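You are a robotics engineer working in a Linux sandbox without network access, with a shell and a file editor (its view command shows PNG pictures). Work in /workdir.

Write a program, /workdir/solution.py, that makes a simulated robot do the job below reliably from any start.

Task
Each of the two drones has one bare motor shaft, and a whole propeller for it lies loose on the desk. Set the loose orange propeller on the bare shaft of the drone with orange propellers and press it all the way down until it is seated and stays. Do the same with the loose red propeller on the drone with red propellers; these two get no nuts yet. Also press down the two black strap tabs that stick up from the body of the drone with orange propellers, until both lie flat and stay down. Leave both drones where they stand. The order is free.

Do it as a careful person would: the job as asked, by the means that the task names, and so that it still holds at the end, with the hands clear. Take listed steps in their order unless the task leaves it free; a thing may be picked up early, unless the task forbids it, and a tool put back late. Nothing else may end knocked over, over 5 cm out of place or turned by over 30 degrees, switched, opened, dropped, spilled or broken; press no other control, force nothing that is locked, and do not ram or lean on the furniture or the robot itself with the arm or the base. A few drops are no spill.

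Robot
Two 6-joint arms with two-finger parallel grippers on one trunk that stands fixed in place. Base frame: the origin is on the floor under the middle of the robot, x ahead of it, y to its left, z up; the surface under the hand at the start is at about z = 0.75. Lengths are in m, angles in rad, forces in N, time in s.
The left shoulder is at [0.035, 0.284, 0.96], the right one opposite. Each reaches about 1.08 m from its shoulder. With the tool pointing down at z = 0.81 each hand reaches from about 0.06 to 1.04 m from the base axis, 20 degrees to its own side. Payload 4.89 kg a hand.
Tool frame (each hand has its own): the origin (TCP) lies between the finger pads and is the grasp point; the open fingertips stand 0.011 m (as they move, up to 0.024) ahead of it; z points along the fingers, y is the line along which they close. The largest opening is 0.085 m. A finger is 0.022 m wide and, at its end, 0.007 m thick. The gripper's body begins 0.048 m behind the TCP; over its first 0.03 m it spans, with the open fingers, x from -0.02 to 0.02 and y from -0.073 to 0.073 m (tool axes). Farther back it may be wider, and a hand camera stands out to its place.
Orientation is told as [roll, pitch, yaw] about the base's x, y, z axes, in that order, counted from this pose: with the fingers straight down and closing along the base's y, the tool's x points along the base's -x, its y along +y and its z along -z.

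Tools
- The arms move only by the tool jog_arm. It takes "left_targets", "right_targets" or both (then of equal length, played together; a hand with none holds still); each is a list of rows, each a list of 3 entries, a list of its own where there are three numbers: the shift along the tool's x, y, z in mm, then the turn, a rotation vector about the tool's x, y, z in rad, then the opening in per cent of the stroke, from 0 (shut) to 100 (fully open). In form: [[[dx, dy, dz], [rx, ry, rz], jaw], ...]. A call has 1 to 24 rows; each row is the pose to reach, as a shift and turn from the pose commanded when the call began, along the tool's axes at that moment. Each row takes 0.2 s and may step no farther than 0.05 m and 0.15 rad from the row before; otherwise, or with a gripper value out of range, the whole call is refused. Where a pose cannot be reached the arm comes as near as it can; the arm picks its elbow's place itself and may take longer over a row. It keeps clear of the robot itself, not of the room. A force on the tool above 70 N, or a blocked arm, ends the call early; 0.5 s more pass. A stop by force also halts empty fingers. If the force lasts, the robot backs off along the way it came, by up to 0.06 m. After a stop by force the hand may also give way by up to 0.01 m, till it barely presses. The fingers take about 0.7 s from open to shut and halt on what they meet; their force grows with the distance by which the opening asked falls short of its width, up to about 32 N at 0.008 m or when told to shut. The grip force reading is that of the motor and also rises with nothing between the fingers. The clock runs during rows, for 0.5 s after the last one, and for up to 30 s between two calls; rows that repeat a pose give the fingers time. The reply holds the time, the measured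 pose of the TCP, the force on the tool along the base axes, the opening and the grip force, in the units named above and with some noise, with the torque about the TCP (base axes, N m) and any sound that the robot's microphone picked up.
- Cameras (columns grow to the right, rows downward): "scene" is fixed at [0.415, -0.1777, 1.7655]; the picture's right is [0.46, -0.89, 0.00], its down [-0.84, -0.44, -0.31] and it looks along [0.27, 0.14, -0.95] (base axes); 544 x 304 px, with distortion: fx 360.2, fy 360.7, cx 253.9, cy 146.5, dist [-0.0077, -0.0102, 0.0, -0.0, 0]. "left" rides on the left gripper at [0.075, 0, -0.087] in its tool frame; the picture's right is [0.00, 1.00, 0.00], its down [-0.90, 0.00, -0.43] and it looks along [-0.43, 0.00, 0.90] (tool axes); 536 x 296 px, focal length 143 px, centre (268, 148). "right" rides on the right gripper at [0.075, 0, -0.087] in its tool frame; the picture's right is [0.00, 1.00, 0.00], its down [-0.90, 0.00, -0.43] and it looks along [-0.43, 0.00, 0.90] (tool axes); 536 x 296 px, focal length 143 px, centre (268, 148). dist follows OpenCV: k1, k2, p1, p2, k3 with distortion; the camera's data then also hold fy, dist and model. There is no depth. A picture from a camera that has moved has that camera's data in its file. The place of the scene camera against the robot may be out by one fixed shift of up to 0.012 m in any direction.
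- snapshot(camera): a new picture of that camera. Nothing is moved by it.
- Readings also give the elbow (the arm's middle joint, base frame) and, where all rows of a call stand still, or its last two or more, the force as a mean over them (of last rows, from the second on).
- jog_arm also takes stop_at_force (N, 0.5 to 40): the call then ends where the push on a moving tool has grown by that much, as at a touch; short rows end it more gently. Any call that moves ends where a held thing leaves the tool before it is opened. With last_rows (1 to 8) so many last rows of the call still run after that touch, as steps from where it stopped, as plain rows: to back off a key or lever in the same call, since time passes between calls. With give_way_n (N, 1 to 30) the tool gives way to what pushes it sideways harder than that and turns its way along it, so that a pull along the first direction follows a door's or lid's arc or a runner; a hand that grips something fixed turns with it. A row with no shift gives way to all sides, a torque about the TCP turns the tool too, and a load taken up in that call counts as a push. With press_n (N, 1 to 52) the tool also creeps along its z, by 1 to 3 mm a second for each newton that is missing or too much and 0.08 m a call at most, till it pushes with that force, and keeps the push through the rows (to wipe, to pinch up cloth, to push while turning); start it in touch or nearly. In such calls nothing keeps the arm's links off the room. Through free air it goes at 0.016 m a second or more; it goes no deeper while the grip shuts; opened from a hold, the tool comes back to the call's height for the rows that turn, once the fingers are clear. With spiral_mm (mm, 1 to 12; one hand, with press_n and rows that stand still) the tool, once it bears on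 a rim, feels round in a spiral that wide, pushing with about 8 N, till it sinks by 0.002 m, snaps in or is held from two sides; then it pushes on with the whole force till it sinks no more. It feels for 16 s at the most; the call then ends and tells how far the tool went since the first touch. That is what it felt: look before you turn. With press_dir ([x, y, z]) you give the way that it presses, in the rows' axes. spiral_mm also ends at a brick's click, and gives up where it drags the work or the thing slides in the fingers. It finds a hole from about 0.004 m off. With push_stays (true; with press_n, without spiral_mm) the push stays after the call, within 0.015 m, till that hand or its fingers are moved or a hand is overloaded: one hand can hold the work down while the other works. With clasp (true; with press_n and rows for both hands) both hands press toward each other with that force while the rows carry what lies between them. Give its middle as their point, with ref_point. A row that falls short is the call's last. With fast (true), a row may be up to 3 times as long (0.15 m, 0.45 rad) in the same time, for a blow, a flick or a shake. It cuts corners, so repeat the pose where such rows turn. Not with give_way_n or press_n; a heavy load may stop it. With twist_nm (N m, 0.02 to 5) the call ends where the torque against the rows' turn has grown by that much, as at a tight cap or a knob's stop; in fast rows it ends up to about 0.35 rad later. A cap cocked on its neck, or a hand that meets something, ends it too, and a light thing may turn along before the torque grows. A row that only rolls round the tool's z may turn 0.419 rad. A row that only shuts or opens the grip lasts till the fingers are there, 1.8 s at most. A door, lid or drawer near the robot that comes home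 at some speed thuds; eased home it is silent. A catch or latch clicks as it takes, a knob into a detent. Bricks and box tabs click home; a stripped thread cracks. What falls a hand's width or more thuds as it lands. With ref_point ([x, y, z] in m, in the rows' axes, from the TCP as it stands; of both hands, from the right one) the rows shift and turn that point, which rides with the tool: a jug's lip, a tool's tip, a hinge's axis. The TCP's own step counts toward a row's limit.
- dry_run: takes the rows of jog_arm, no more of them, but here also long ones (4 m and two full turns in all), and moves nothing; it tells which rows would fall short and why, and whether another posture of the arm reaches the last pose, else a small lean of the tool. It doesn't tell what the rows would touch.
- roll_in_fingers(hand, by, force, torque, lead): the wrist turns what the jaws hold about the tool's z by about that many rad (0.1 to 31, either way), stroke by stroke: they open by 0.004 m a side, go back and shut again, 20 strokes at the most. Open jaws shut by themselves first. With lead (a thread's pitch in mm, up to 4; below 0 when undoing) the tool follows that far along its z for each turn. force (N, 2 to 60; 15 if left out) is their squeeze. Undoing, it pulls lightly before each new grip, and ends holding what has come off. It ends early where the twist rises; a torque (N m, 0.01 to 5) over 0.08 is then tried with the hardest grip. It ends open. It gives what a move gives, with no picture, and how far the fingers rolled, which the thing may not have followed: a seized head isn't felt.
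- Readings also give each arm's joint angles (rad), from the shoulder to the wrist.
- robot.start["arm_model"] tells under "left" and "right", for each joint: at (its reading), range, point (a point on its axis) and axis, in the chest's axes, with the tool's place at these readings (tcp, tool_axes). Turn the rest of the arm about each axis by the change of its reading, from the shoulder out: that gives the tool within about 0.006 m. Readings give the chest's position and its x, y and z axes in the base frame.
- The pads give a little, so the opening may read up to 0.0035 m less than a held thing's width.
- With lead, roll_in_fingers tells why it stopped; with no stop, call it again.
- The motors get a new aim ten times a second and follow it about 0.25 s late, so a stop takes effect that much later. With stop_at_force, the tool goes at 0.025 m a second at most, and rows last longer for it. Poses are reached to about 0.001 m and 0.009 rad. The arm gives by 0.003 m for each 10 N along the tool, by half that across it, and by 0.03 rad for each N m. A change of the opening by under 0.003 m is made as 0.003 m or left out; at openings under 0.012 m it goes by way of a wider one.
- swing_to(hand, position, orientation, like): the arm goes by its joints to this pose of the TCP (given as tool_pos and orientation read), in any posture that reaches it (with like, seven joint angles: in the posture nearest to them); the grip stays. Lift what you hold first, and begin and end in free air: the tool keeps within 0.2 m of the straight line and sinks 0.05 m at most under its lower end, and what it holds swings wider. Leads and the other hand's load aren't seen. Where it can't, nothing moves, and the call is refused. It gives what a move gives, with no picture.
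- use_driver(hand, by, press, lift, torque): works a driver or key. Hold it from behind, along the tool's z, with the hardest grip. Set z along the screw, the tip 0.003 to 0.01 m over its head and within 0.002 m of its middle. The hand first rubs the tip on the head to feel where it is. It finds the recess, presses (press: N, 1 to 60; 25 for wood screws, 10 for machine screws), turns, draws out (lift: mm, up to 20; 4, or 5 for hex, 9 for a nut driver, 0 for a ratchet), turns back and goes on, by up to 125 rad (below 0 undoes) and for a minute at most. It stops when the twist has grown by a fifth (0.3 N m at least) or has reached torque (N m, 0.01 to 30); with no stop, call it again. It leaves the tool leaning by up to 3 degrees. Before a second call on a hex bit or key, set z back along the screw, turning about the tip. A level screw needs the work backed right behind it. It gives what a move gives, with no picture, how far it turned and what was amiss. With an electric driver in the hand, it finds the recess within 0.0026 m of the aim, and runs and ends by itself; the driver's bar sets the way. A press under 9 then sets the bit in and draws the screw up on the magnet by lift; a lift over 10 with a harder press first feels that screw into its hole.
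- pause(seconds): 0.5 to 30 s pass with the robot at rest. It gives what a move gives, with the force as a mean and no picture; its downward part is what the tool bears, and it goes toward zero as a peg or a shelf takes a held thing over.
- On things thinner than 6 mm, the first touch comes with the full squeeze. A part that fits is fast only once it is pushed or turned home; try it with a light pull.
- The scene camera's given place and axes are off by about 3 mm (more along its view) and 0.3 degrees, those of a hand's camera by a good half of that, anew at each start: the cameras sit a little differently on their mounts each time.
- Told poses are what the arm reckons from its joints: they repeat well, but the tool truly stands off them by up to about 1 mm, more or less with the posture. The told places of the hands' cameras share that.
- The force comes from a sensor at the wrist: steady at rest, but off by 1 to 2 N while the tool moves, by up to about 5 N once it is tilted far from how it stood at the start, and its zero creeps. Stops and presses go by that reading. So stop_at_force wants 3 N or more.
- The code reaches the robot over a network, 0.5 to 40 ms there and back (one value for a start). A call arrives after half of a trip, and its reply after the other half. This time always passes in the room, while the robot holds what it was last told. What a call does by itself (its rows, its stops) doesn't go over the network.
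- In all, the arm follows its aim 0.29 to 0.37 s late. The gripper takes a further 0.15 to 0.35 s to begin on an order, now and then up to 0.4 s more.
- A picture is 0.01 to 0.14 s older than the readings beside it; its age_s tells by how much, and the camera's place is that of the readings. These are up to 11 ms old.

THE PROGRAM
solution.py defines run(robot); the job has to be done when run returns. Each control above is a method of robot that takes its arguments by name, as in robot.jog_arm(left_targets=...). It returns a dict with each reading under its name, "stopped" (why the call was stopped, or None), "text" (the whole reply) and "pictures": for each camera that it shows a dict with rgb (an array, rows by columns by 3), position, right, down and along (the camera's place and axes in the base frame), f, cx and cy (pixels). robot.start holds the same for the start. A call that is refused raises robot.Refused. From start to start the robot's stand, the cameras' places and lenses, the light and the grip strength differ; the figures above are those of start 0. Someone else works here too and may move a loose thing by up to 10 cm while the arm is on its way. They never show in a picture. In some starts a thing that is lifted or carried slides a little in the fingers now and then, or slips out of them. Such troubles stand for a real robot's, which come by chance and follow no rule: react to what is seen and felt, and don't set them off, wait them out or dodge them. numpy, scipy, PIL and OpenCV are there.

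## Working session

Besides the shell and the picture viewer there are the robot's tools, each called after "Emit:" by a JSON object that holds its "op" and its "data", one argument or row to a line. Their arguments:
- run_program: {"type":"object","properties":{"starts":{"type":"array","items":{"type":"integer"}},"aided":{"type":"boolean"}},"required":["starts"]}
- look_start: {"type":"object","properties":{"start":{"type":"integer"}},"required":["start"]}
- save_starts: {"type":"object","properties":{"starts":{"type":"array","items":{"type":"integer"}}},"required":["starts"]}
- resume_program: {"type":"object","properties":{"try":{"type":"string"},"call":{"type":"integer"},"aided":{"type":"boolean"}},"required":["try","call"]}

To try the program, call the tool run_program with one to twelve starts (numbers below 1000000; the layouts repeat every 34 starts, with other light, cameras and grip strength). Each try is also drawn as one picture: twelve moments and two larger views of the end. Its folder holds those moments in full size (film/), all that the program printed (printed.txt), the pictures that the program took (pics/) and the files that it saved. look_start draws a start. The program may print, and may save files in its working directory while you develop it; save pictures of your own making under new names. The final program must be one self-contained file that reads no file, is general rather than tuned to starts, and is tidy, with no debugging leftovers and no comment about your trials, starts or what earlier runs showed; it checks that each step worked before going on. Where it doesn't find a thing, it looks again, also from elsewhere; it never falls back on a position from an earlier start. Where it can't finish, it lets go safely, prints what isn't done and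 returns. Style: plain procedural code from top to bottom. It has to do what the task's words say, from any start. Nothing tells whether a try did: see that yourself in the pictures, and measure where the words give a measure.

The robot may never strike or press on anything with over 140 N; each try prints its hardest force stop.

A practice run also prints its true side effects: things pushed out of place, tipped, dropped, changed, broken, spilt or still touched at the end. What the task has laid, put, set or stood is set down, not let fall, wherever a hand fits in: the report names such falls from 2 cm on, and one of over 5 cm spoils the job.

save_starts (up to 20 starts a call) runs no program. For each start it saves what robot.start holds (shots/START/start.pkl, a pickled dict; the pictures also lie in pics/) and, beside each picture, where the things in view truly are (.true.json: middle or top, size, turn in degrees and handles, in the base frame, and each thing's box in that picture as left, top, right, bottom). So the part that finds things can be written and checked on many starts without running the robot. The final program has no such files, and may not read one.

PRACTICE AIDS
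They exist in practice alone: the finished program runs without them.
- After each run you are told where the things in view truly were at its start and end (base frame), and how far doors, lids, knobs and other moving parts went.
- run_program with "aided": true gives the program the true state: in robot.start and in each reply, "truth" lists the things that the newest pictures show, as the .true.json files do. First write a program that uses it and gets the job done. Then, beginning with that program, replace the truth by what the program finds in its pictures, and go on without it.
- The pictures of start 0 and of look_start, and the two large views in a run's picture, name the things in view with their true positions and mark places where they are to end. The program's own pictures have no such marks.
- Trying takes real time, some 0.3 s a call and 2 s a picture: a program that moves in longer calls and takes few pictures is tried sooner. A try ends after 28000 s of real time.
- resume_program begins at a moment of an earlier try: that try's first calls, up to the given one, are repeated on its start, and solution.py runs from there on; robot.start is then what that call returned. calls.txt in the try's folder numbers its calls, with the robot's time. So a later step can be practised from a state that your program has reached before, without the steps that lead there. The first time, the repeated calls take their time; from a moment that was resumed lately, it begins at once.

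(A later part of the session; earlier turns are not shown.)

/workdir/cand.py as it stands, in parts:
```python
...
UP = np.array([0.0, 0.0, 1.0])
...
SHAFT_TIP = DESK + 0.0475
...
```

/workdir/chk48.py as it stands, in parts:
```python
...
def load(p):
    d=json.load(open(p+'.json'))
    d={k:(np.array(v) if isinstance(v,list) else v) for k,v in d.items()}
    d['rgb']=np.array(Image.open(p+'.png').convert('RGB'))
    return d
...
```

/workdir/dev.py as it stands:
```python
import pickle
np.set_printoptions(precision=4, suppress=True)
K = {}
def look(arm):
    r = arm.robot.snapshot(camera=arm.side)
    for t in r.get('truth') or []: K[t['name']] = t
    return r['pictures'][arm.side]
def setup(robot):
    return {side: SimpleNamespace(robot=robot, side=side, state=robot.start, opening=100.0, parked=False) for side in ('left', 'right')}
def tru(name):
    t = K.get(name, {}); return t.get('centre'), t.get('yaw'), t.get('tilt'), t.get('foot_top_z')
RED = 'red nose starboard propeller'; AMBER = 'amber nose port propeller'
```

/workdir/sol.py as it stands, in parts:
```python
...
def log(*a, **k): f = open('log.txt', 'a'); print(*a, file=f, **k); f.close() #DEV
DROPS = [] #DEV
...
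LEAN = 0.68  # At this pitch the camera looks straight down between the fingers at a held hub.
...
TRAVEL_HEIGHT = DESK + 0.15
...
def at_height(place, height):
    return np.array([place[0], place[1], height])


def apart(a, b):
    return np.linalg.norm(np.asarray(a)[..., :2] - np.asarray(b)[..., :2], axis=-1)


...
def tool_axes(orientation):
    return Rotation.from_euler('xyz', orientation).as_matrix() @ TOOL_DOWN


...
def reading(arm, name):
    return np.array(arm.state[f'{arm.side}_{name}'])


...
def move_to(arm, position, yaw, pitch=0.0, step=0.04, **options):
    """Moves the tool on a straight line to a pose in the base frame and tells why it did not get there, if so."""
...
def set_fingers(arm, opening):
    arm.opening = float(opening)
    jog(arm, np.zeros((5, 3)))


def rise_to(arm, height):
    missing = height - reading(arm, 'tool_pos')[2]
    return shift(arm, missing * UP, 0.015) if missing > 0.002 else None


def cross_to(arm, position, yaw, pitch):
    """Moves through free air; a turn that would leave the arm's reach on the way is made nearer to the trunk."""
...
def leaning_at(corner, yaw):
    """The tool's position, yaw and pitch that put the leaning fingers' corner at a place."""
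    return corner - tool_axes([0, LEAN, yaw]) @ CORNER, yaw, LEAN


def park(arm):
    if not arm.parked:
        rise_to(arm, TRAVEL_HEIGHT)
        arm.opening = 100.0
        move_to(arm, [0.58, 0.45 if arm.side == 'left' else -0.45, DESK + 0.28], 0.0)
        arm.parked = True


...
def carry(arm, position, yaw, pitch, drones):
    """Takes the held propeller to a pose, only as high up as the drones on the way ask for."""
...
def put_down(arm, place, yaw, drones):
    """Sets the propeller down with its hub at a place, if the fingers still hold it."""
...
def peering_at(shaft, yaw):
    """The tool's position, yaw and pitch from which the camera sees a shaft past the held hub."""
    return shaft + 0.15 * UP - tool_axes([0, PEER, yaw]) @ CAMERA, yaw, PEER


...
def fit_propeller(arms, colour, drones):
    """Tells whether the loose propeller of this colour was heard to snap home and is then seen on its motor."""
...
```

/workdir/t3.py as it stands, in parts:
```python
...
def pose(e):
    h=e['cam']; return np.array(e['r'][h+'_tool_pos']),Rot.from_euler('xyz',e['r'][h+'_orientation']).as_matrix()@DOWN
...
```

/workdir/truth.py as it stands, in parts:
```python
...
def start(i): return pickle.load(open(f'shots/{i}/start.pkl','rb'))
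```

View /workdir/sheet_multi.png

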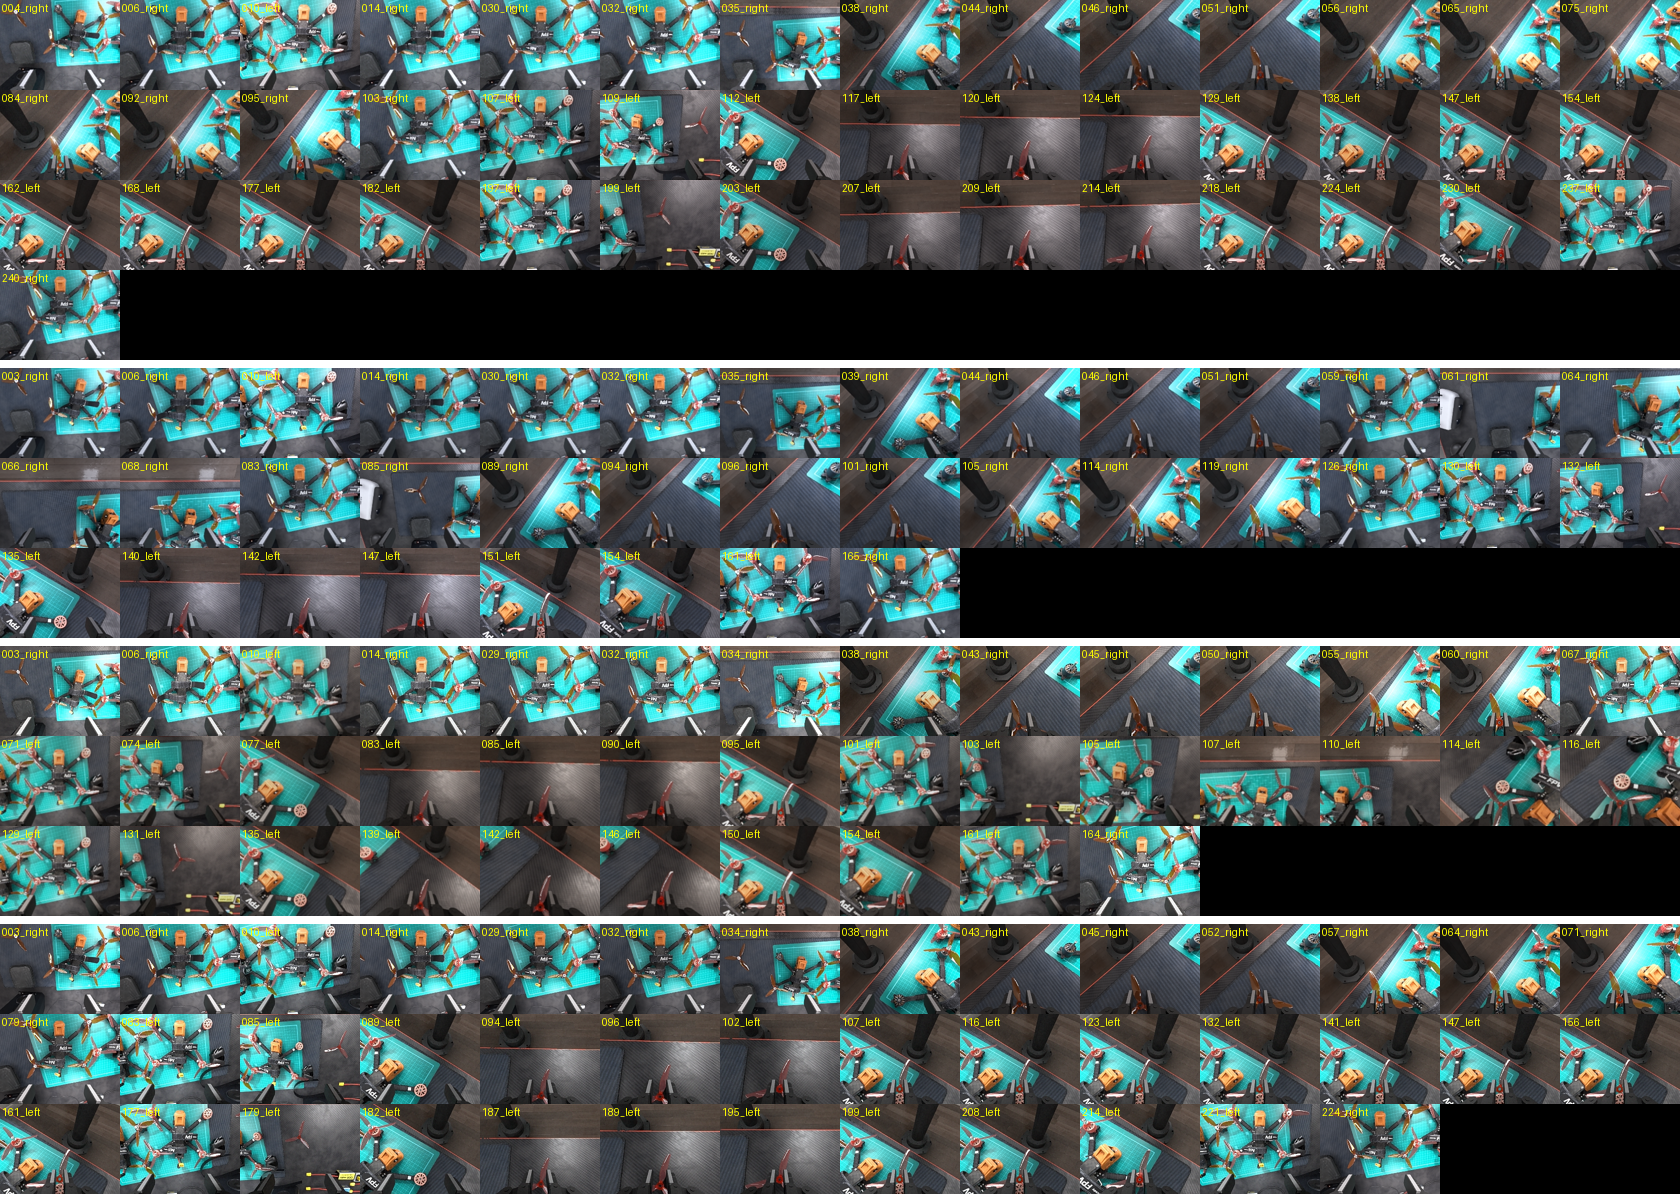

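```bash
cd /workdir && cat mk.sh; grep -n '#DEV' sol.py | cut -c1-220; ls e*.py | tail -5
```

```text
#!/bin/bash
# solution = sol.py without run() + experiment
python - "$1" <<'P'
import sys
s=open('/workdir/sol.py').read(); s=s[:s.index('def run(robot)')]
open('/workdir/solution.py','w').write(s+open('/workdir/dev.py').read()+open('/workdir/'+sys.argv[1]).read())
P
9:def log(*a, **k): f = open('log.txt', 'a'); print(*a, file=f, **k); f.close() #DEV
10:DROPS = [] #DEV
291:    log('  tip', np.round(tip * 1000, 1), np.round((tip - guess)[:2] * 1000, 1), round(score, 2)) #DEV
298:    log('  shaft', np.round(motor * 1000, 1), round(roundness, 2)) #DEV
307:    if score < 0.9 or contrast < 0.4: log('  hole', np.round(hole * 1000, 1), np.round((hole - guess)[:2] * 1000, 1), round(contrast, 2), round(score, 2)) #DEV
319:        log('  tab', name, np.percentile(label, 75) - np.median(strap)) #DEV
342:    if arm.state['stopped'] and not options: log('  STOP', arm.state['stopped'], reading(arm, 'tool_pos'), reading(arm, 'grip_width')) #DEV
384:        log('  detour', nearer, position, yaw) #DEV
459:    log('  drone', np.round(pose, 4), np.round(scores, 2)) #DEV
514:    log('  tilted', np.round(pose[:3], 3), round(np.degrees(np.linalg.norm(pose[3:5]))), round(score, 2), colours.count(site.colour)) #DEV
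546:    log('  pressed', name, reading(arm, 'tool_pos'), 'click' in arm.state['text']) #DEV
614:    log('  floor', floor) #DEV
636:            log('  held', np.round(1000 * (hole - corner_of(arm)) @ np.array([heading(grasp.yaw), UP]).T, 1), reading(arm, 'grip_width'), reading(arm, 'grip_force')) #DEV
639:    log('  no hold', floor, reading(arm, 'grip_width'), reading(arm, 'grip_force')) #DEV
677:        log('    land', np.round(1000 * (aim - hub_of(arm, grip)), 2)) #DEV
698:        before = hub_of(arm, grip) #DEV
700:        log('  probe', arm.side, 'depth %.1f' % (1000 * hub_depth(arm, grip)), hub_depth(arm, grip) > 0.008, np.round(1000 * np.array([heading(yaw), heading(yaw + np.pi / 2)]) @ (before - tip), 2), 'snap' in arm.stat
714:            log('  press', force, 'corner %.1f' % (1000 * (corner_of(arm)[2] - SHAFT_TIP)), 'snap' in arm.state['text'], reading(arm, 'grip_width')) #DEV
725:        log('  fingertips', np.round(hole - hub, 4), reading(arm, 'tool_pos')[2] - FINGERTIP, reading(arm, 'grip_width')) #DEV
735:        log('  by hub', round(grasp.yaw, 2), grasp.blade, round(grasp.room, 3), reading(arm, 'grip_width'), reading(arm, 'grip_force'), reading(arm, 'force')) #DEV
741:    log('  by hub failed', round(grasp.yaw, 2), grasp.blade, round(grasp.room, 3), corner_of(arm)[2], (arm.state['stopped'] or '')[:50]) #DEV
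759:        log('  blade', np.round(blade, 3), 'taken', reading(arm, 'tool_pos')[2], reading(arm, 'grip_width'), reading(arm, 'force'), reading(arm, 'grip_force')) #DEV
765:        log('  set down', reading(arm, 'tool_pos'), reading(arm, 'grip_width'), (arm.state['stopped'] or '')[30:50]) #DEV
793:        log('  propeller', colour, None if pose is None else np.round(pose, 3)) #DEV
822:        if DROPS: drop(arm, shaft + (0.007 + HUB_HALF_HEIGHT) * UP - tool_axes([0, LEAN, site.yaw]) @ grip, site.yaw, drones, pose, grip, colour); continue #DEV
e6.py
e7.py
e8.py
e9.py
ed.py
```

```bash
cd /workdir && cat dev.py | head -30; cat > e200.py <<'E'
def run(robot):
    arm = SimpleNamespace(robot=robot, side='right', state=robot.start, opening=13.0, parked=False)
    if 'right_tool_pos' not in arm.state:
        arm.state = robot.pause(seconds=0.5)
    print(reading(arm,'tool_pos'), reading(arm,'orientation'), reading(arm,'grip_width'), reading(arm,'grip_force'))
    shaft = np.array([0.745, -0.205, SHAFT_TIP])
    yaw = YAW
    position, yaw, pitch = peering_at(shaft + OFFSET, yaw)
    height = leaning_at((SHAFT_TIP + 0.013) * UP, yaw)[0][2]
    print('goal', position, height)
    for f in (lambda: rise_to(arm, height), lambda: cross_to(arm, at_height(position, height), yaw, pitch), lambda: move_to(arm, position, yaw, pitch)):
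        s = f()
        print(s, reading(arm,'tool_pos'), reading(arm,'orientation'), reading(arm,'grip_width'), reading(arm,'grip_force'), reading(arm,'force'))
        if s: break
    look(arm)
YAW = 0.62
OFFSET = np.array([0.0, -0.40, 0.0])
E
python - <<'E'
import json,numpy as np
for f in ('runs/060_start57/pics/038_right.json','runs/060_start57/pics/051_right.json','runs/060_start55/pics/055_right.json','runs/060_start55/pics/056_right.json'):
    try:
        d=json.load(open(f)); print(f,d['position'],np.arctan2(-d['right'][0],d['right'][1]))
    except Exception as e: print(e)
E
```

```text
import pickle
np.set_printoptions(precision=4, suppress=True)
K = {}
def look(arm):
    r = arm.robot.snapshot(camera=arm.side)
    for t in r.get('truth') or []: K[t['name']] = t
    return r['pictures'][arm.side]
def setup(robot):
    return {side: SimpleNamespace(robot=robot, side=side, state=robot.start, opening=100.0, parked=False) for side in ('left', 'right')}
def tru(name):
    t = K.get(name, {}); return t.get('centre'), t.get('yaw'), t.get('tilt'), t.get('foot_top_z')
RED = 'red nose starboard propeller'; AMBER = 'amber nose port propeller'
runs/060_start57/pics/038_right.json [0.7421, -0.2056, 0.9486] -0.9462571171860787
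runs/060_start57/pics/051_right.json [0.7529, -0.3833, 0.9086] -0.7824282951667676
runs/060_start55/pics/055_right.json [0.7468, -0.2059, 0.9484] -0.9552202472309438
[Errno 2] No such file or directory: 'runs/060_start55/pics/056_right.json'
```

```bash
cd /workdir && sed -i 's/^YAW = .*/YAW = -0.95/; s/^OFFSET = .*/OFFSET = np.zeros(3)/' e200.py && ./mk.sh e200.py
```

```text
(no output)
```

Emit:
{"op": "resume_program", "data": {
  "try": "runs/060_start57",
  "call": 40
}}

```text
start 57: the program ran to its end; ended at 74 s after 3 calls; force stops 0; side effects: none; picture: runs/061_start57/film.png
truly, at the start (base frame, m): amber drone nose port motor middle [0.745, -0.205, 0.776], turned to -0.0 degrees (shut 0.0, open 360.0); red drone nose starboard motor middle [0.765, 0.209, 0.776], turned to 0.0 degrees (shut 0.0, open 360.0); amber drone nose strap tab middle [0.839, -0.075, 0.808], turned to 70.0 degrees (shut 0.0, open 70.0); amber drone tail strap tab middle [0.864, -0.201, 0.817], turned to 70.0 degrees (shut 0.0, open 70.0); amber nose port propeller middle [0.75, -0.396, 0.757], turned -90.0 degrees; amber drone nose battery strap middle [0.831, -0.13, 0.797], slid to -0.0 (shut -0.003, open 0.003); amber tail port propeller middle [0.868, -0.221, 0.788], turned -90.0 degrees; amber-propeller drone middle [0.825, -0.126, 0.777], turned -99.0 degrees; amber drone tail port motor middle [0.877, -0.228, 0.776], turned to -0.0 degrees (shut 0.0, open 360.0); amber drone tail battery strap middle [0.873, -0.146, 0.797], slid to -0.0 (shut -0.003, open 0.003); red nose port propeller middle [0.74, 0.019, 0.786], turned -89.0 degrees; red drone nose port motor middle [0.736, 0.031, 0.775], turned to 0.3 degrees (shut 0.0, open 360.0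); amber nose starboard propeller middle [0.777, -0.012, 0.788], turned -90.0 degrees; red drone nose strap tab middle [0.827, 0.147, 0.796], turned to -0.0 degrees (shut 0.0, open 70.0); amber drone power socket middle [0.921, -0.149, 0.805], turned to 32.0 degrees (shut -15.0, open 45.0); amber drone nose starboard motor middle [0.773, -0.024, 0.776], turned to -0.1 degrees (shut 0.0, open 360.0)
truly, at the end (base frame, m): amber drone nose port motor middle [0.745, -0.206, 0.776], turned to -0.0 degrees (shut 0.0, open 360.0); red drone nose starboard motor middle [0.765, 0.209, 0.776], turned to 0.0 degrees (shut 0.0, open 360.0); amber drone nose strap tab middle [0.835, -0.107, 0.81], turned to -0.0 degrees (shut 0.0, open 70.0); amber drone tail strap tab middle [0.87, -0.168, 0.81], turned to -0.0 degrees (shut 0.0, open 70.0); amber nose port propeller middle [0.735, -0.189, 0.783], turned -90.0 degrees; amber drone nose battery strap middle [0.831, -0.13, 0.797], slid to 0.0002 (shut -0.003, open 0.003); amber-propeller drone middle [0.825, -0.126, 0.777], turned -99.0 degrees; amber drone tail battery strap middle [0.873, -0.146, 0.797], slid to 0.0004 (shut -0.003, open 0.003); amber tail port propeller middle [0.868, -0.221, 0.788], turned -90.0 degrees; amber drone tail port motor middle [0.878, -0.228, 0.776], turned to -0.0 degrees (shut 0.0, open 360.0); desk pad middle [0.825, -0.097, 0.751], turned -89.0 degrees; propeller nut middle [0.773, -0.024, 0.795], turned -90.0 degrees; amber nose starboard propeller middle [0.777, -0.012, 0.788], turned -90.0 degrees; amber drone nose starboard motor middle [0.773, -0.024, 0.776], turned to -0.1 degrees (shut 0.0, open 360.0); amber drone power wires middle [0.91, -0.14, 0.787], turned to -0.0 degrees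 (shut -10.0, open 10.0); amber drone power socket middle [0.921, -0.149, 0.805], turned to 32.0 degrees (shut -15.0, open 45.0)
truly, parts that move: amber drone nose port motor turns from 0 (shut) to 360 (open) degrees: -0 at the start, -0 to -0 on the way, -0 at the end; red drone nose starboard motor turns from 0 (shut) to 360 (open) degrees: 0 at the start, 0 to 0 on the way, 0 at the end; amber drone nose strap tab turns from 0 (shut) to 70 (open) degrees: 70 at the start, -0 to 70 on the way, -0 at the end; amber drone tail strap tab turns from 0 (shut) to 70 (open) degrees: 70 at the start, -0 to 70 on the way, -0 at the end; amber drone nose battery strap slides from -3 (shut) to 3 (open) mm: -0 at the start, -0 to 0.2 on the way, 0.2 at the end; amber drone tail port motor turns from 0 (shut) to 360 (open) degrees: -0 at the start, -0 to -0 on the way, -0 at the end; amber drone tail battery strap slides from -3 (shut) to 3 (open) mm: -0 at the start, -0 to 0.4 on the way, 0.4 at the end; red drone nose port motor turns from 0 (shut) to 360 (open) degrees: 0.3 at the start, 0.3 to 0.3 on the way, 0.3 at the end
[ 0.7565 -0.3854  0.7922] [ 0.005  0.679 -0.782] 0.0136 17.6
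goal [ 0.7388 -0.1963  0.8331] 0.8360784685142254
None [ 0.757  -0.3854  0.8365] [-0.005  0.681 -0.787] 0.0136 17.8 [-1.2 -0.8 -0.9]
stopped in row 6 (right hand): the held thing left the tool; the commanded pose is now the measured one [ 0.7397 -0.1955  0.8357] [ 0.007  0.799 -0.948] 0.0205 1.2 [-1.4 -1.6 -0.3]
```

```bash
cd /workdir && sed -i 's/^OFFSET = .*/OFFSET = np.array([0.0, -0.33, 0.0])/' e200.py && ./mk.sh e200.py
```

```text
(no output)
```

Emit:
{"op": "resume_program", "data": {
  "try": "runs/060_start57",
  "call": 40
}}

```text
start 57: the program ran to its end; ended at 73 s after 3 calls; force stops 0; side effects: amber drone prop2 tipped; picture: runs/062_start57/film.png
truly, at the start (base frame, m): amber drone nose port motor middle [0.745, -0.205, 0.776], turned to -0.0 degrees (shut 0.0, open 360.0); red drone nose starboard motor middle [0.765, 0.209, 0.776], turned to 0.0 degrees (shut 0.0, open 360.0); amber drone nose strap tab middle [0.839, -0.075, 0.808], turned to 70.0 degrees (shut 0.0, open 70.0); amber drone tail strap tab middle [0.864, -0.201, 0.817], turned to 70.0 degrees (shut 0.0, open 70.0); amber nose port propeller middle [0.75, -0.396, 0.757], turned -90.0 degrees; amber drone nose battery strap middle [0.831, -0.13, 0.797], slid to -0.0 (shut -0.003, open 0.003); amber tail port propeller middle [0.868, -0.221, 0.788], turned -90.0 degrees; amber-propeller drone middle [0.825, -0.126, 0.777], turned -99.0 degrees; amber drone tail port motor middle [0.877, -0.228, 0.776], turned to -0.0 degrees (shut 0.0, open 360.0); amber drone tail battery strap middle [0.873, -0.146, 0.797], slid to -0.0 (shut -0.003, open 0.003); red nose port propeller middle [0.74, 0.019, 0.786], turned -89.0 degrees; red drone nose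 port motor middle [0.736, 0.031, 0.775], turned to 0.3 degrees (shut 0.0, open 360.0); amber nose starboard propeller middle [0.777, -0.012, 0.788], turned -90.0 degrees; red drone nose strap tab middle [0.827, 0.147, 0.796], turned to -0.0 degrees (shut 0.0, open 70.0); amber drone power socket middle [0.921, -0.149, 0.805], turned to 32.0 degrees (shut -15.0, open 45.0); amber drone nose starboard motor middle [0.773, -0.024, 0.776], turned to -0.1 degrees (shut 0.0, open 360.0)
truly, at the end (base frame, m): amber drone nose port motor middle [0.745, -0.206, 0.776], turned to -0.0 degrees (shut 0.0, open 360.0); red drone nose starboard motor middle [0.765, 0.209, 0.776], turned to 0.0 degrees (shut 0.0, open 360.0); amber drone nose strap tab middle [0.835, -0.107, 0.81], turned to -0.0 degrees (shut 0.0, open 70.0); amber drone tail strap tab middle [0.87, -0.168, 0.81], turned to -0.0 degrees (shut 0.0, open 70.0); amber nose port propeller middle [0.729, -0.53, 0.79], turned -106.0 degrees; drone video goggles middle [0.793, -0.592, 0.801], turned -20.0 degrees; padded pouch middle [0.92, -0.377, 0.77]; computer mouse middle [1.01, -0.61, 0.769], turned -102.0 degrees; speaker volume knob middle [1.0, -0.404, 0.777], turned to 130.0 degrees (shut 0.0, open 270.0); propeller nut middle [0.878, -0.228, 0.795], turned -90.0 degrees; amber tail port propeller middle [0.868, -0.221, 0.788], turned -90.0 degrees; amber drone tail port motor middle [0.878, -0.228, 0.776], turned to -0.0 degrees (shut 0.0, open 360.0); red nose starboard propeller middle [0.763, 0.371, 0.754], turned -90.0 degrees; main speaker middle [1.064, -0.358, 0.837], turned -93.0 degrees; amber drone tail battery strap middle [0.873, -0.146, 0.797], slid to 0.0004 (shut -0.003, open 0.003); amber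 drone nose battery strap middle [0.831, -0.13, 0.797], slid to 0.0002 (shut -0.003, open 0.003)
truly, parts that move: amber drone nose port motor turns from 0 (shut) to 360 (open) degrees: -0 at the start, -0 to -0 on the way, -0 at the end; red drone nose starboard motor turns from 0 (shut) to 360 (open) degrees: 0 at the start, 0 to 0 on the way, 0 at the end; amber drone nose strap tab turns from 0 (shut) to 70 (open) degrees: 70 at the start, -0 to 70 on the way, -0 at the end; amber drone tail strap tab turns from 0 (shut) to 70 (open) degrees: 70 at the start, -0 to 70 on the way, -0 at the end; amber drone nose battery strap slides from -3 (shut) to 3 (open) mm: -0 at the start, -0 to 0.2 on the way, 0.2 at the end; amber drone tail port motor turns from 0 (shut) to 360 (open) degrees: -0 at the start, -0 to -0 on the way, -0 at the end; amber drone tail battery strap slides from -3 (shut) to 3 (open) mm: -0 at the start, -0 to 0.4 on the way, 0.4 at the end; red drone nose port motor turns from 0 (shut) to 360 (open) degrees: 0.3 at the start, 0.3 to 0.3 on the way, 0.3 at the end
[ 0.7567 -0.3854  0.7922] [ 0.005  0.679 -0.782] 0.0136 16.7
goal [ 0.7388 -0.5263  0.8331] 0.8360784685142254
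None [ 0.757  -0.3854  0.8364] [-0.005  0.681 -0.787] 0.0136 18.0 [-1.2 -0.8 -0.9]
stopped in row 5 (right hand): the held thing left the tool; the commanded pose is now the measured one [ 0.7377 -0.5259  0.8354] [ 0.004  0.807 -0.952] 0.0208 0.0 [-1.6 -1.3 -0.1]
```

```bash
cd /workdir && cat > e201.py <<'E'
def show(arm, tag):
    look(arm)
    print(tag, reading(arm,'tool_pos'), reading(arm,'grip_width'), reading(arm,'force'), (arm.state['stopped'] or '')[:40], tru(AMBER), tru('amber drone nose port motor')[0])
def run(robot):
    arm = SimpleNamespace(robot=robot, side='right', state=robot.start, opening=8.0, parked=False)
    yaw = reading(arm,'orientation')[2]
    print(yaw, reading(arm,'grip_force'))
    show(arm,'pinched')
    lifted = reading(arm, 'tool_pos') + 0.03 * UP
    move_to(arm, lifted, yaw, step=0.005, stop_at_force=3)
    show(arm,'lifted')
    above = lifted + [0.02, -0.2, 0.02]
    for k in range(1,5):
        move_to(arm, lifted + (above-lifted)*k/8, yaw, step=0.01, stop_at_force=3)
        show(arm,k)
E
./mk.sh e201.py
```

```text
(no output)
```

Emit:
{"op": "resume_program", "data": {
  "try": "runs/060_start57",
  "call": 58,
  "aided": true
}}

```text
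start 57: the program ran to its end; ended at 111 s after 11 calls; force stops 0; side effects: none; picture: runs/063_start57/film.png
truly, at the start (base frame, m): amber drone nose port motor middle [0.745, -0.205, 0.776], turned to -0.0 degrees (shut 0.0, open 360.0); red drone nose starboard motor middle [0.765, 0.209, 0.776], turned to 0.0 degrees (shut 0.0, open 360.0); amber drone nose strap tab middle [0.839, -0.075, 0.808], turned to 70.0 degrees (shut 0.0, open 70.0); amber drone tail strap tab middle [0.864, -0.201, 0.817], turned to 70.0 degrees (shut 0.0, open 70.0); amber nose port propeller middle [0.75, -0.396, 0.757], turned -90.0 degrees; amber drone nose battery strap middle [0.831, -0.13, 0.797], slid to -0.0 (shut -0.003, open 0.003); amber tail port propeller middle [0.868, -0.221, 0.788], turned -90.0 degrees; amber-propeller drone middle [0.825, -0.126, 0.777], turned -99.0 degrees; amber drone tail port motor middle [0.877, -0.228, 0.776], turned to -0.0 degrees (shut 0.0, open 360.0); amber drone tail battery strap middle [0.873, -0.146, 0.797], slid to -0.0 (shut -0.003, open 0.003); red nose port propeller middle [0.74, 0.019, 0.786], turned -89.0 degrees; red drone nose port motor middle [0.736, 0.031, 0.775], turned to 0.3 degrees (shut 0.0, open 360.0); amber nose starboard propeller middle [0.777, -0.012, 0.788], turned -90.0 degrees; red drone nose strap tab middle [0.827, 0.147, 0.796], turned to -0.0 degrees (shut 0.0, open 70.0); amber drone power socket middle [0.921, -0.149, 0.805], turned to 32.0 degrees (shut -15.0, open 45.0); amber drone nose starboard motor middle [0.773, -0.024, 0.776], turned to -0.1 degrees (shut 0.0, open 360.0)
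truly, at the end (base frame, m): amber drone nose port motor middle [0.745, -0.206, 0.776], turned to 0.9 degrees (shut 0.0, open 360.0); red drone nose starboard motor middle [0.765, 0.209, 0.776], turned to 0.0 degrees (shut 0.0, open 360.0); amber drone nose strap tab middle [0.835, -0.107, 0.81], turned to -0.0 degrees (shut 0.0, open 70.0); amber drone tail strap tab middle [0.87, -0.168, 0.81], turned to -0.0 degrees (shut 0.0, open 70.0); amber nose port propeller middle [0.719, -0.195, 0.761], turned -124.0 degrees; amber tail port propeller middle [0.868, -0.221, 0.788], turned -90.0 degrees; amber-propeller drone middle [0.825, -0.126, 0.777], turned -99.0 degrees; amber drone nose battery strap middle [0.831, -0.13, 0.797], slid to 0.0002 (shut -0.003, open 0.003); amber drone tail port motor middle [0.878, -0.228, 0.776], turned to -0.0 degrees (shut 0.0, open 360.0); amber drone tail battery strap middle [0.874, -0.146, 0.797], slid to 0.0004 (shut -0.003, open 0.003); desk pad middle [0.825, -0.097, 0.751], turned -89.0 degrees; amber drone power wires middle [0.91, -0.14, 0.787], turned to -0.0 degrees (shut -10.0, open 10.0); amber nose starboard propeller middle [0.777, -0.012, 0.788], turned -90.0 degrees; amber drone nose starboard motor middle [0.773, -0.024, 0.776], turned to -0.1 degrees (shut 0.0, open 360.0); amber drone power socket middle [0.921, -0.149, 0.805], turned to 32.0 degrees (shut -15.0, open 45.0); padded pouch middle [0.92, -0.377, 0.77]
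truly, parts that move: amber drone nose port motor turns from 0 (shut) to 360 (open) degrees: -0 at the start, -0 to 0.9 on the way, 0.9 at the end; red drone nose starboard motor turns from 0 (shut) to 360 (open) degrees: 0 at the start, 0 to 0 on the way, 0 at the end; amber drone nose strap tab turns from 0 (shut) to 70 (open) degrees: 70 at the start, -0 to 70 on the way, -0 at the end; amber drone tail strap tab turns from 0 (shut) to 70 (open) degrees: 70 at the start, -0 to 70 on the way, -0 at the end; amber drone nose battery strap slides from -3 (shut) to 3 (open) mm: -0 at the start, -0 to 0.2 on the way, 0.2 at the end; amber drone tail port motor turns from 0 (shut) to 360 (open) degrees: -0 at the start, -0 to -0 on the way, -0 at the end; amber drone tail battery strap slides from -3 (shut) to 3 (open) mm: -0 at the start, -0 to 0.4 on the way, 0.4 at the end; red drone nose port motor turns from 0 (shut) to 360 (open) degrees: 0.3 at the start, 0.3 to 0.3 on the way, 0.3 at the end
-0.381 0.1
pinched [ 0.6839 -0.1601  0.7793] 0.0077 [-0.3  0.1  2.4]  ([0.719, -0.195, 0.761], -124.0, 9, [0.745, 0.776]) [0.745, -0.206, 0.776]
lifted [ 0.6835 -0.1602  0.8087] 0.0071 [-0.4 -0.4  0.1]  ([0.719, -0.195, 0.761], -124.0, 9, [0.745, 0.777]) [0.745, -0.206, 0.776]
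1 [ 0.6867 -0.1847  0.8117] 0.0071 [-0.2 -0.3  0. ]  ([0.719, -0.195, 0.761], -124.0, 9, [0.745, 0.777]) [0.745, -0.206, 0.776]
2 [ 0.6891 -0.2099  0.8142] 0.0071 [0.  0.1 0.2]  ([0.719, -0.195, 0.761], -124.0, 9, [0.745, 0.777]) [0.745, -0.206, 0.776]
3 [ 0.691  -0.2352  0.8171] 0.0071 [-0.4 -0.2  0. ]  ([0.719, -0.195, 0.761], -124.0, 9, [0.745, 0.777]) [0.745, -0.206, 0.776]
4 [ 0.6941 -0.2603  0.8189] 0.0071 [-0.1  0.1 -0.1]  ([0.719, -0.195, 0.761], -124.0, 9, [0.745, 0.777]) [0.745, -0.206, 0.776]
```

```bash
cd /workdir && grep -l "def drop" e*.py | tail -3; f=$(ls -t $(grep -l "def drop" e*.py) | head -1); echo $f; cat $f; grep -n "def move_by_blade" -A24 sol.py
```

```text
e31.py
e31.py
ATTEMPTS = 30
NAME = {'orange': AMBER, 'red': RED}
def drop(arm, over, yaw, drones, pose, grip, colour):
    d = DROPS.pop(0)
    back = pose[:3] - over; back[2] = 0; back /= np.linalg.norm(back)
    if carry(arm, over + d[0] * back + d[1] * np.cross(UP, back), yaw, drones):
        log('REAL SLIP')
    elif d == (0, 0): log('threaded', thread_onto(arm, grip))
    set_fingers(arm, 24); rise_to(arm, TRAVEL_HEIGHT)
    look(arm); log('DROP', d, colour, tru(NAME[colour])[:3])
_fd = find_drone
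def find_drone(arms, colour, drones):
    old = drones[colour].pose if colour in drones else None
    d = _fd(arms, colour, drones)
    if d and old is not None and (apart(d.pose, old) > 0.004 or abs(d.pose[2] - old[2]) > 0.05): log('  DRONE MOVED', np.round(d.pose - old, 3))
    return d
def run(robot):
    arms = setup(robot); drones = {}
    rng = np.random.default_rng(int(abs(robot.start['left_tool_pos'][0]) * 1e6) + int(robot.start['pictures']['left']['rgb'].sum()))
    find_drone(arms, 'orange', drones); find_drone(arms, 'red', drones)
    for colour in ('orange', 'red'):
        DROPS[:] = [(round(rng.uniform(0.025, 0.04), 3), round(rng.uniform(-0.02, 0.02), 3)), (round(rng.uniform(0.015, 0.03), 3), round(rng.uniform(-0.02, 0.02), 3)), (round(rng.uniform(-0.02, 0.015), 3), round(rng.uniform(-0.015, 0.015), 3)), (0.001, 0.0005)]
        print(colour, fit_propeller(arms, colour, drones), len(DROPS))
    for arm in arms.values(): park(arm)
745:def move_by_blade(arm, pose, place, site):
746-    """Pinches the freest blade of a propeller that is caught on a drone and sets the propeller down at a place."""
747-    blades = tilted(pose[None], BLADES).reshape(3, -1, 3)[:, -2]
748-    ways = (blades - pose[:3]) * [1, 1, 0]
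749-    ways /= np.linalg.norm(ways, axis=1, keepdims=True)
750-    room = np.minimum(clearance(blades, site), 0.03)
751-    best = np.argmax(room + 0.012 * ways @ heading(site.outward) - 0.3 * blades[:, 2])
752-    blade, yaw = blades[best], wrapped(np.arctan2(ways[best, 1], ways[best, 0]), np.pi)
753-    arm.opening = 32.0
754-    if not travel_to(arm, blade + (0.025 + FINGERTIP) * UP, yaw, stop_at_force=4):
755-        move_to(arm, blade + (FINGERTIP - 0.016) * UP, yaw, step=0.003, stop_at_force=3)
756-        set_fingers(arm, 8)
757-        if reading(arm, 'grip_force') < 10:
758-            set_fingers(arm, 0)
759-        log('  blade', np.round(blade, 3), 'taken', reading(arm, 'tool_pos')[2], reading(arm, 'grip_width'), reading(arm, 'force'), reading(arm, 'grip_force')) #DEV
760-        lifted = reading(arm, 'tool_pos') + 0.03 * UP
761-        above = at_height(place[:2] + (blade - pose[:3])[:2], lifted[2] + 0.02)
762-        if not (move_to(arm, lifted, yaw, step=0.005, stop_at_force=3)
763-                or move_to(arm, above, yaw, step=0.01, stop_at_force=3)):
764-            move_to(arm, at_height(above, DESK + FINGERTIP), yaw, step=0.005, stop_at_force=3)
765-        log('  set down', reading(arm, 'tool_pos'), reading(arm, 'grip_width'), (arm.state['stopped'] or '')[30:50]) #DEV
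766-        set_fingers(arm, 32)
767-    rise_to(arm, TRAVEL_HEIGHT)
768-
769-
```

```bash
cd /workdir && cat > e202.py <<'E'
ATTEMPTS = 30
NAME = {'orange': AMBER, 'red': RED}
MOT = {'orange': 'amber drone nose port motor', 'red': 'red drone nose starboard motor'}
class Done(Exception): pass
CUR = {'watch': False}
def drop(arm, over, yaw, drones, pose, grip, colour):
    d = DROPS.pop(0)
    if d is None:
        put_down(arm, pose, reading(arm, 'orientation')[2], drones); raise Done
    shaft = at_height(over + tool_axes([0, LEAN, yaw]) @ grip, SHAFT_TIP)
    fwd = shaft - pose[:3]; fwd[2] = 0; fwd /= np.linalg.norm(fwd)
    if carry(arm, *peering_at(shaft + d[0] * fwd + d[1] * np.cross(UP, fwd), yaw), drones): log('REAL SLIP')
    set_fingers(arm, 24); rise_to(arm, TRAVEL_HEIGHT)
    look(arm); log('DROP', d, colour, tru(NAME[colour]))
_jog = jog
def jog(arm, shifts, turns=None, **options):
    s = _jog(arm, shifts, turns, **options)
    if CUR['watch']:
        import sys
        f = sys._getframe(1)
        while f.f_code.co_name not in ('move_by_blade', 'move_by_hub', 'move_clear'): f = f.f_back
        if reading(arm, 'tool_pos')[2] < TRAVEL_HEIGHT - 0.005 or CUR['m'] is None:
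            look(arm); m = np.array(tru(MOT[CUR['colour']])[0])
            moved = 0 if CUR['m'] is None else 1000 * apart(m, CUR['m']); CUR['m'] = m
            log('     %s:%d z %.3f w %.4f %s' % (f.f_code.co_name, f.f_lineno, reading(arm, 'tool_pos')[2], reading(arm, 'grip_width'), 'STOP' if s else ''), tru(NAME[CUR['colour']]), 'MOVED %.0f' % moved if moved > 1.9 else '')
    return s
_mc = move_clear
def move_clear(arm, pose, place, site, drones, failures):
    CUR.update(watch=True, m=None, colour=site.colour); log('RESCUE')
    _mc(arm, pose, place, site, drones, failures)
    CUR['watch'] = False
_fd = find_drone
def find_drone(arms, colour, drones):
    old = drones[colour].pose if colour in drones else None
    d = _fd(arms, colour, drones)
    if d and old is not None and (apart(d.pose, old) > 0.004 or abs(d.pose[2] - old[2]) > 0.04): log('  DRONE MOVED', np.round(d.pose - old, 3))
    return d
def run(robot):
    arms = setup(robot); drones = {}
    rng = np.random.default_rng(int(abs(robot.start['left_tool_pos'][0]) * 1e6) + int(robot.start['pictures']['left']['rgb'].sum()))
    find_drone(arms, 'orange', drones); find_drone(arms, 'red', drones)
    for colour in ('orange', 'red'):
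        DROPS[:] = [(round(rng.uniform(-0.012, 0.02), 3), round(rng.uniform(-0.006, 0.006), 3)) for _ in range(4)] + [None]
        try: print(colour, fit_propeller(arms, colour, drones), len(DROPS))
        except Done: print(colour, 'all rescued')
    for arm in arms.values(): park(arm)
E
./mk.sh e202.py
```

```text
(no output)
```

Emit:
{"op": "run_program", "data": {
  "starts": [1,2,52],
  "aided": true
}}

```text
start 1: the program ran to its end; ended at 1011 s after 659 calls; force stops 0; side effects: none; picture: runs/064_start1/film.png
truly, at the start (base frame, m): amber drone nose port motor middle [0.695, -0.155, 0.776], turned to -0.0 degrees (shut 0.0, open 360.0); red drone nose starboard motor middle [0.715, 0.259, 0.776], turned to 0.0 degrees (shut 0.0, open 360.0); amber drone nose strap tab middle [0.789, -0.025, 0.808], turned to 70.0 degrees (shut 0.0, open 70.0); amber drone tail strap tab middle [0.814, -0.151, 0.817], turned to 70.0 degrees (shut 0.0, open 70.0); amber nose port propeller middle [0.7, -0.346, 0.757], turned -90.0 degrees; red nose port propeller middle [0.69, 0.069, 0.786], turned -89.0 degrees; red drone nose port motor middle [0.686, 0.081, 0.775], turned to 0.3 degrees (shut 0.0, open 360.0); red drone nose strap tab middle [0.777, 0.197, 0.796], turned to -0.0 degrees (shut 0.0, open 70.0); red drone nose battery strap middle [0.772, 0.172, 0.79], slid to -0.0 (shut -0.003, open 0.003); red-propeller drone middle [0.767, 0.159, 0.777], turned -99.0 degrees; amber nose starboard propeller middle [0.727, 0.038, 0.788], turned -90.0 degrees; amber drone nose starboard motor middle [0.723, 0.026, 0.776], turned to -0.1 degrees (shut 0.0, open 360.0); amber tail port propeller middle [0.818, -0.171, 0.788], turned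 -90.0 degrees; amber drone nose battery strap middle [0.781, -0.08, 0.797], slid to -0.0 (shut -0.003, open 0.003); red drone tail strap tab middle [0.807, 0.115, 0.797], turned to -0.0 degrees (shut 0.0, open 70.0); red drone tail battery strap middle [0.812, 0.14, 0.792], slid to -0.0 (shut -0.003, open 0.003)
truly, at the end (base frame, m): amber drone nose port motor middle [0.708, -0.167, 0.776], turned to 12.2 degrees (shut 0.0, open 360.0); red drone nose starboard motor middle [0.717, 0.261, 0.776], turned to -18.4 degrees (shut 0.0, open 360.0); amber drone nose strap tab middle [0.787, -0.026, 0.808], turned to 70.0 degrees (shut 0.0, open 70.0); amber drone tail strap tab middle [0.826, -0.149, 0.817], turned to 70.0 degrees (shut 0.0, open 70.0); red nose starboard propeller middle [0.723, 0.418, 0.754], turned -48.0 degrees; drone video goggles middle [0.743, -0.542, 0.801], turned -20.0 degrees; amber nose port propeller middle [0.702, -0.351, 0.757], turned -87.0 degrees; red drone nose strap tab middle [0.778, 0.199, 0.796], turned to -0.0 degrees (shut 0.0, open 70.0); tied strap bundle middle [0.831, 0.297, 0.77], turned -88.0 degrees; padded pouch middle [0.87, -0.328, 0.77]; red drone nose battery strap middle [0.774, 0.174, 0.79], slid to -0.0 (shut -0.003, open 0.003); propeller nut middle [0.849, 0.239, 0.794], turned -90.0 degrees; red tail starboard propeller middle [0.846, 0.251, 0.786], turned -90.0 degrees; yellow battery plug middle [0.899, 0.474, 0.754], turned -180.0 degrees; red drone tail starboard motor middle [0.849, 0.239, 0.776], turned to 0.0 degrees (shut 0.0, open 360.0); red-propeller drone middle [0.768, 0.161, 0.777], turned -99.0 degrees
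truly, parts that move: amber drone nose port motor turns from 0 (shut) to 360 (open) degrees: -0 at the start, -0 to 12.2 on the way, 12.2 at the end; red drone nose starboard motor turns from 0 (shut) to 360 (open) degrees: 0 at the start, -18.4 to 0 on the way, -18.4 at the end; amber drone nose strap tab turns from 0 (shut) to 70 (open) degrees: 70 at the start, 70 to 70 on the way, 70 at the end; amber drone tail strap tab turns from 0 (shut) to 70 (open) degrees: 70 at the start, 70 to 70 on the way, 70 at the end; red drone nose port motor turns from 0 (shut) to 360 (open) degrees: 0.3 at the start, 0.3 to 0.3 on the way, 0.3 at the end; red drone nose strap tab turns from 0 (shut) to 70 (open) degrees: -0 at the start, -0 to -0 on the way, -0 at the end; red drone nose battery strap slides from -3 (shut) to 3 (open) mm: -0 at the start, -0 to -0 on the way, -0 at the end; amber drone nose starboard motor turns from 0 (shut) to 360 (open) degrees: -0.1 at the start, -0.1 to -0.1 on the way, -0.1 at the end
orange all rescued
red all rescued

start 2: the program ran to its end; ended at 1704 s after 1257 calls; force stops 0; side effects: amber drone prop4 was pushed out of place; red drone was pushed out of place; picture: runs/064_start2/film.png
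truly, at the start (base frame, m): amber drone nose port motor middle [0.745, -0.205, 0.776], turned to -0.0 degrees (shut 0.0, open 360.0); red drone nose starboard motor middle [0.765, 0.209, 0.776], turned to 0.0 degrees (shut 0.0, open 360.0); amber drone nose strap tab middle [0.839, -0.075, 0.808], turned to 70.0 degrees (shut 0.0, open 70.0); amber drone tail strap tab middle [0.864, -0.201, 0.817], turned to 70.0 degrees (shut 0.0, open 70.0); amber nose port propeller middle [0.75, -0.396, 0.757], turned -90.0 degrees; red drone nose strap tab middle [0.827, 0.147, 0.796], turned to -0.0 degrees (shut 0.0, open 70.0); red drone nose battery strap middle [0.822, 0.122, 0.79], slid to -0.0 (shut -0.003, open 0.003); red nose port propeller middle [0.74, 0.019, 0.786], turned -89.0 degrees; amber drone nose battery strap middle [0.831, -0.13, 0.797], slid to -0.0 (shut -0.003, open 0.003); red drone nose port motor middle [0.736, 0.031, 0.775], turned to 0.3 degrees (shut 0.0, open 360.0); red-propeller drone middle [0.817, 0.109, 0.777], turned -99.0 degrees; amber-propeller drone middle [0.825, -0.126, 0.777], turned -99.0 degrees; red drone tail battery strap middle [0.861, 0.09, 0.792], slid to -0.0 (shut -0.003, open 0.003); amber tail port propeller middle [0.868, -0.221, 0.788], turned -90.0 degrees; red drone tail strap tab middle [0.857, 0.065, 0.797], turned to -0.0 degrees (shut 0.0, open 70.0); red nose starboard propeller middle [0.763, 0.371, 0.754], turned -90.0 degrees
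truly, at the end (base frame, m): amber drone nose port motor middle [0.748, -0.217, 0.776], turned to 15.7 degrees (shut 0.0, open 360.0); red drone nose starboard motor middle [0.799, 0.324, 0.769], turned to -175.6 degrees (shut 0.0, open 360.0); amber drone nose strap tab middle [0.834, -0.08, 0.808], turned to 70.0 degrees (shut 0.0, open 70.0); amber drone tail strap tab middle [0.867, -0.204, 0.817], turned to 70.0 degrees (shut 0.0, open 70.0); amber nose port propeller middle [0.752, -0.405, 0.757], turned -83.0 degrees; red nose starboard propeller middle [0.772, 0.368, 0.754], turned -53.0 degrees; red nose port propeller middle [0.664, 0.19, 0.786], turned -124.0 degrees; drone video goggles middle [0.793, -0.592, 0.801], turned -20.0 degrees; red drone nose port motor middle [0.667, 0.201, 0.775], turned to 3.2 degrees (shut 0.0, open 360.0); red drone nose strap tab middle [0.81, 0.239, 0.794], turned to -0.0 degrees (shut 0.0, open 70.0); red drone nose battery strap middle [0.791, 0.221, 0.789], slid to -0.0001 (shut -0.003, open 0.003); red-propeller drone middle [0.779, 0.213, 0.777], turned -137.0 degrees; red drone tail strap tab middle [0.784, 0.155, 0.801], turned to -0.0 degrees (shut 0.0, open 70.0); red drone tail battery strap middle [0.803, 0.172, 0.794], slid to -0.0005 (shut -0.003, open 0.003); padded pouch middle [0.92, -0.378, 0.77]; tied strap bundle middle [0.869, 0.262, 0.769], turned -82.0 degrees
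truly, parts that move: amber drone nose port motor turns from 0 (shut) to 360 (open) degrees: -0 at the start, -0 to 15.7 on the way, 15.7 at the end; red drone nose starboard motor turns from 0 (shut) to 360 (open) degrees: 0 at the start, -177.9 to 10.1 on the way, -175.6 at the end; amber drone nose strap tab turns from 0 (shut) to 70 (open) degrees: 70 at the start, 70 to 70 on the way, 70 at the end; amber drone tail strap tab turns from 0 (shut) to 70 (open) degrees: 70 at the start, 70 to 70 on the way, 70 at the end; red drone nose strap tab turns from 0 (shut) to 70 (open) degrees: -0 at the start, -0 to -0 on the way, -0 at the end; red drone nose battery strap slides from -3 (shut) to 3 (open) mm: -0 at the start, -0.1 to -0 on the way, -0.1 at the end; amber drone nose battery strap slides from -3 (shut) to 3 (open) mm: -0 at the start, -0 to -0 on the way, 0 at the end; red drone nose port motor turns from 0 (shut) to 360 (open) degrees: 0.3 at the start, 0.3 to 3.2 on the way, 3.2 at the end
orange all rescued
red False 1

start 52: the program ran to its end; ended at 1094 s after 756 calls; force stops 0; side effects: none; picture: runs/064_start52/film.png
truly, at the start (base frame, m): amber drone nose port motor middle [0.745, -0.205, 0.776], turned to -0.0 degrees (shut 0.0, open 360.0); red drone nose starboard motor middle [0.765, 0.209, 0.776], turned to 0.0 degrees (shut 0.0, open 360.0); amber drone nose strap tab middle [0.839, -0.075, 0.808], turned to 70.0 degrees (shut 0.0, open 70.0); amber drone tail strap tab middle [0.864, -0.201, 0.817], turned to 70.0 degrees (shut 0.0, open 70.0); amber nose port propeller middle [0.75, -0.396, 0.757], turned -90.0 degrees; amber tail port propeller middle [0.868, -0.221, 0.788], turned -90.0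 degrees; amber drone tail port motor middle [0.877, -0.228, 0.776], turned to -0.0 degrees (shut 0.0, open 360.0); amber drone nose battery strap middle [0.831, -0.13, 0.797], slid to -0.0 (shut -0.003, open 0.003); padded pouch middle [0.92, -0.377, 0.77]; amber drone tail battery strap middle [0.873, -0.146, 0.797], slid to -0.0 (shut -0.003, open 0.003); red nose port propeller middle [0.74, 0.019, 0.786], turned -89.0 degrees; amber-propeller drone middle [0.825, -0.126, 0.777], turned -99.0 degrees; drone video goggles middle [0.793, -0.592, 0.801], turned -20.0 degrees; red drone nose port motor middle [0.736, 0.031, 0.775], turned to 0.3 degrees (shut 0.0, open 360.0); amber drone power socket middle [0.921, -0.149, 0.805], turned to 32.0 degrees (shut -15.0, open 45.0); amber drone power wires middle [0.91, -0.141, 0.787], turned to -0.0 degrees (shut -10.0, open 10.0)
truly, at the end (base frame, m): amber drone nose port motor middle [0.754, -0.22, 0.776], turned to 30.7 degrees (shut 0.0, open 360.0); red drone nose starboard motor middle [0.777, 0.219, 0.776], turned to 15.4 degrees (shut 0.0, open 360.0); amber drone nose strap tab middle [0.832, -0.079, 0.808], turned to 70.0 degrees (shut 0.0, open 70.0); amber drone tail strap tab middle [0.872, -0.201, 0.817], turned to 70.0 degrees (shut 0.0, open 70.0); amber nose port propeller middle [0.766, -0.387, 0.757], turned -51.0 degrees; red nose starboard propeller middle [0.781, 0.377, 0.754], turned -53.0 degrees; drone video goggles middle [0.793, -0.592, 0.801], turned -20.0 degrees; padded pouch middle [0.92, -0.377, 0.77]; tied strap bundle middle [0.88, 0.247, 0.77], turned -88.0 degrees
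truly, parts that move: amber drone nose port motor turns from 0 (shut) to 360 (open) degrees: -0 at the start, -0.9 to 32.5 on the way, 30.7 at the end; red drone nose starboard motor turns from 0 (shut) to 360 (open) degrees: 0 at the start, -0.8 to 15.6 on the way, 15.4 at the end; amber drone nose strap tab turns from 0 (shut) to 70 (open) degrees: 70 at the start, 70 to 70 on the way, 70 at the end; amber drone tail strap tab turns from 0 (shut) to 70 (open) degrees: 70 at the start, 70 to 70 on the way, 70 at the end; amber drone tail port motor turns from 0 (shut) to 360 (open) degrees: -0 at the start, -0 to -0 on the way, -0 at the end; amber drone nose battery strap slides from -3 (shut) to 3 (open) mm: -0 at the start, -0 to -0 on the way, 0 at the end; amber drone tail battery strap slides from -3 (shut) to 3 (open) mm: -0 at the start, -0 to -0 on the way, 0 at the end; red drone nose port motor turns from 0 (shut) to 360 (open) degrees: 0.3 at the start, 0.3 to 3.4 on the way, 3.4 at the end
orange all rescued
red all rescued
```

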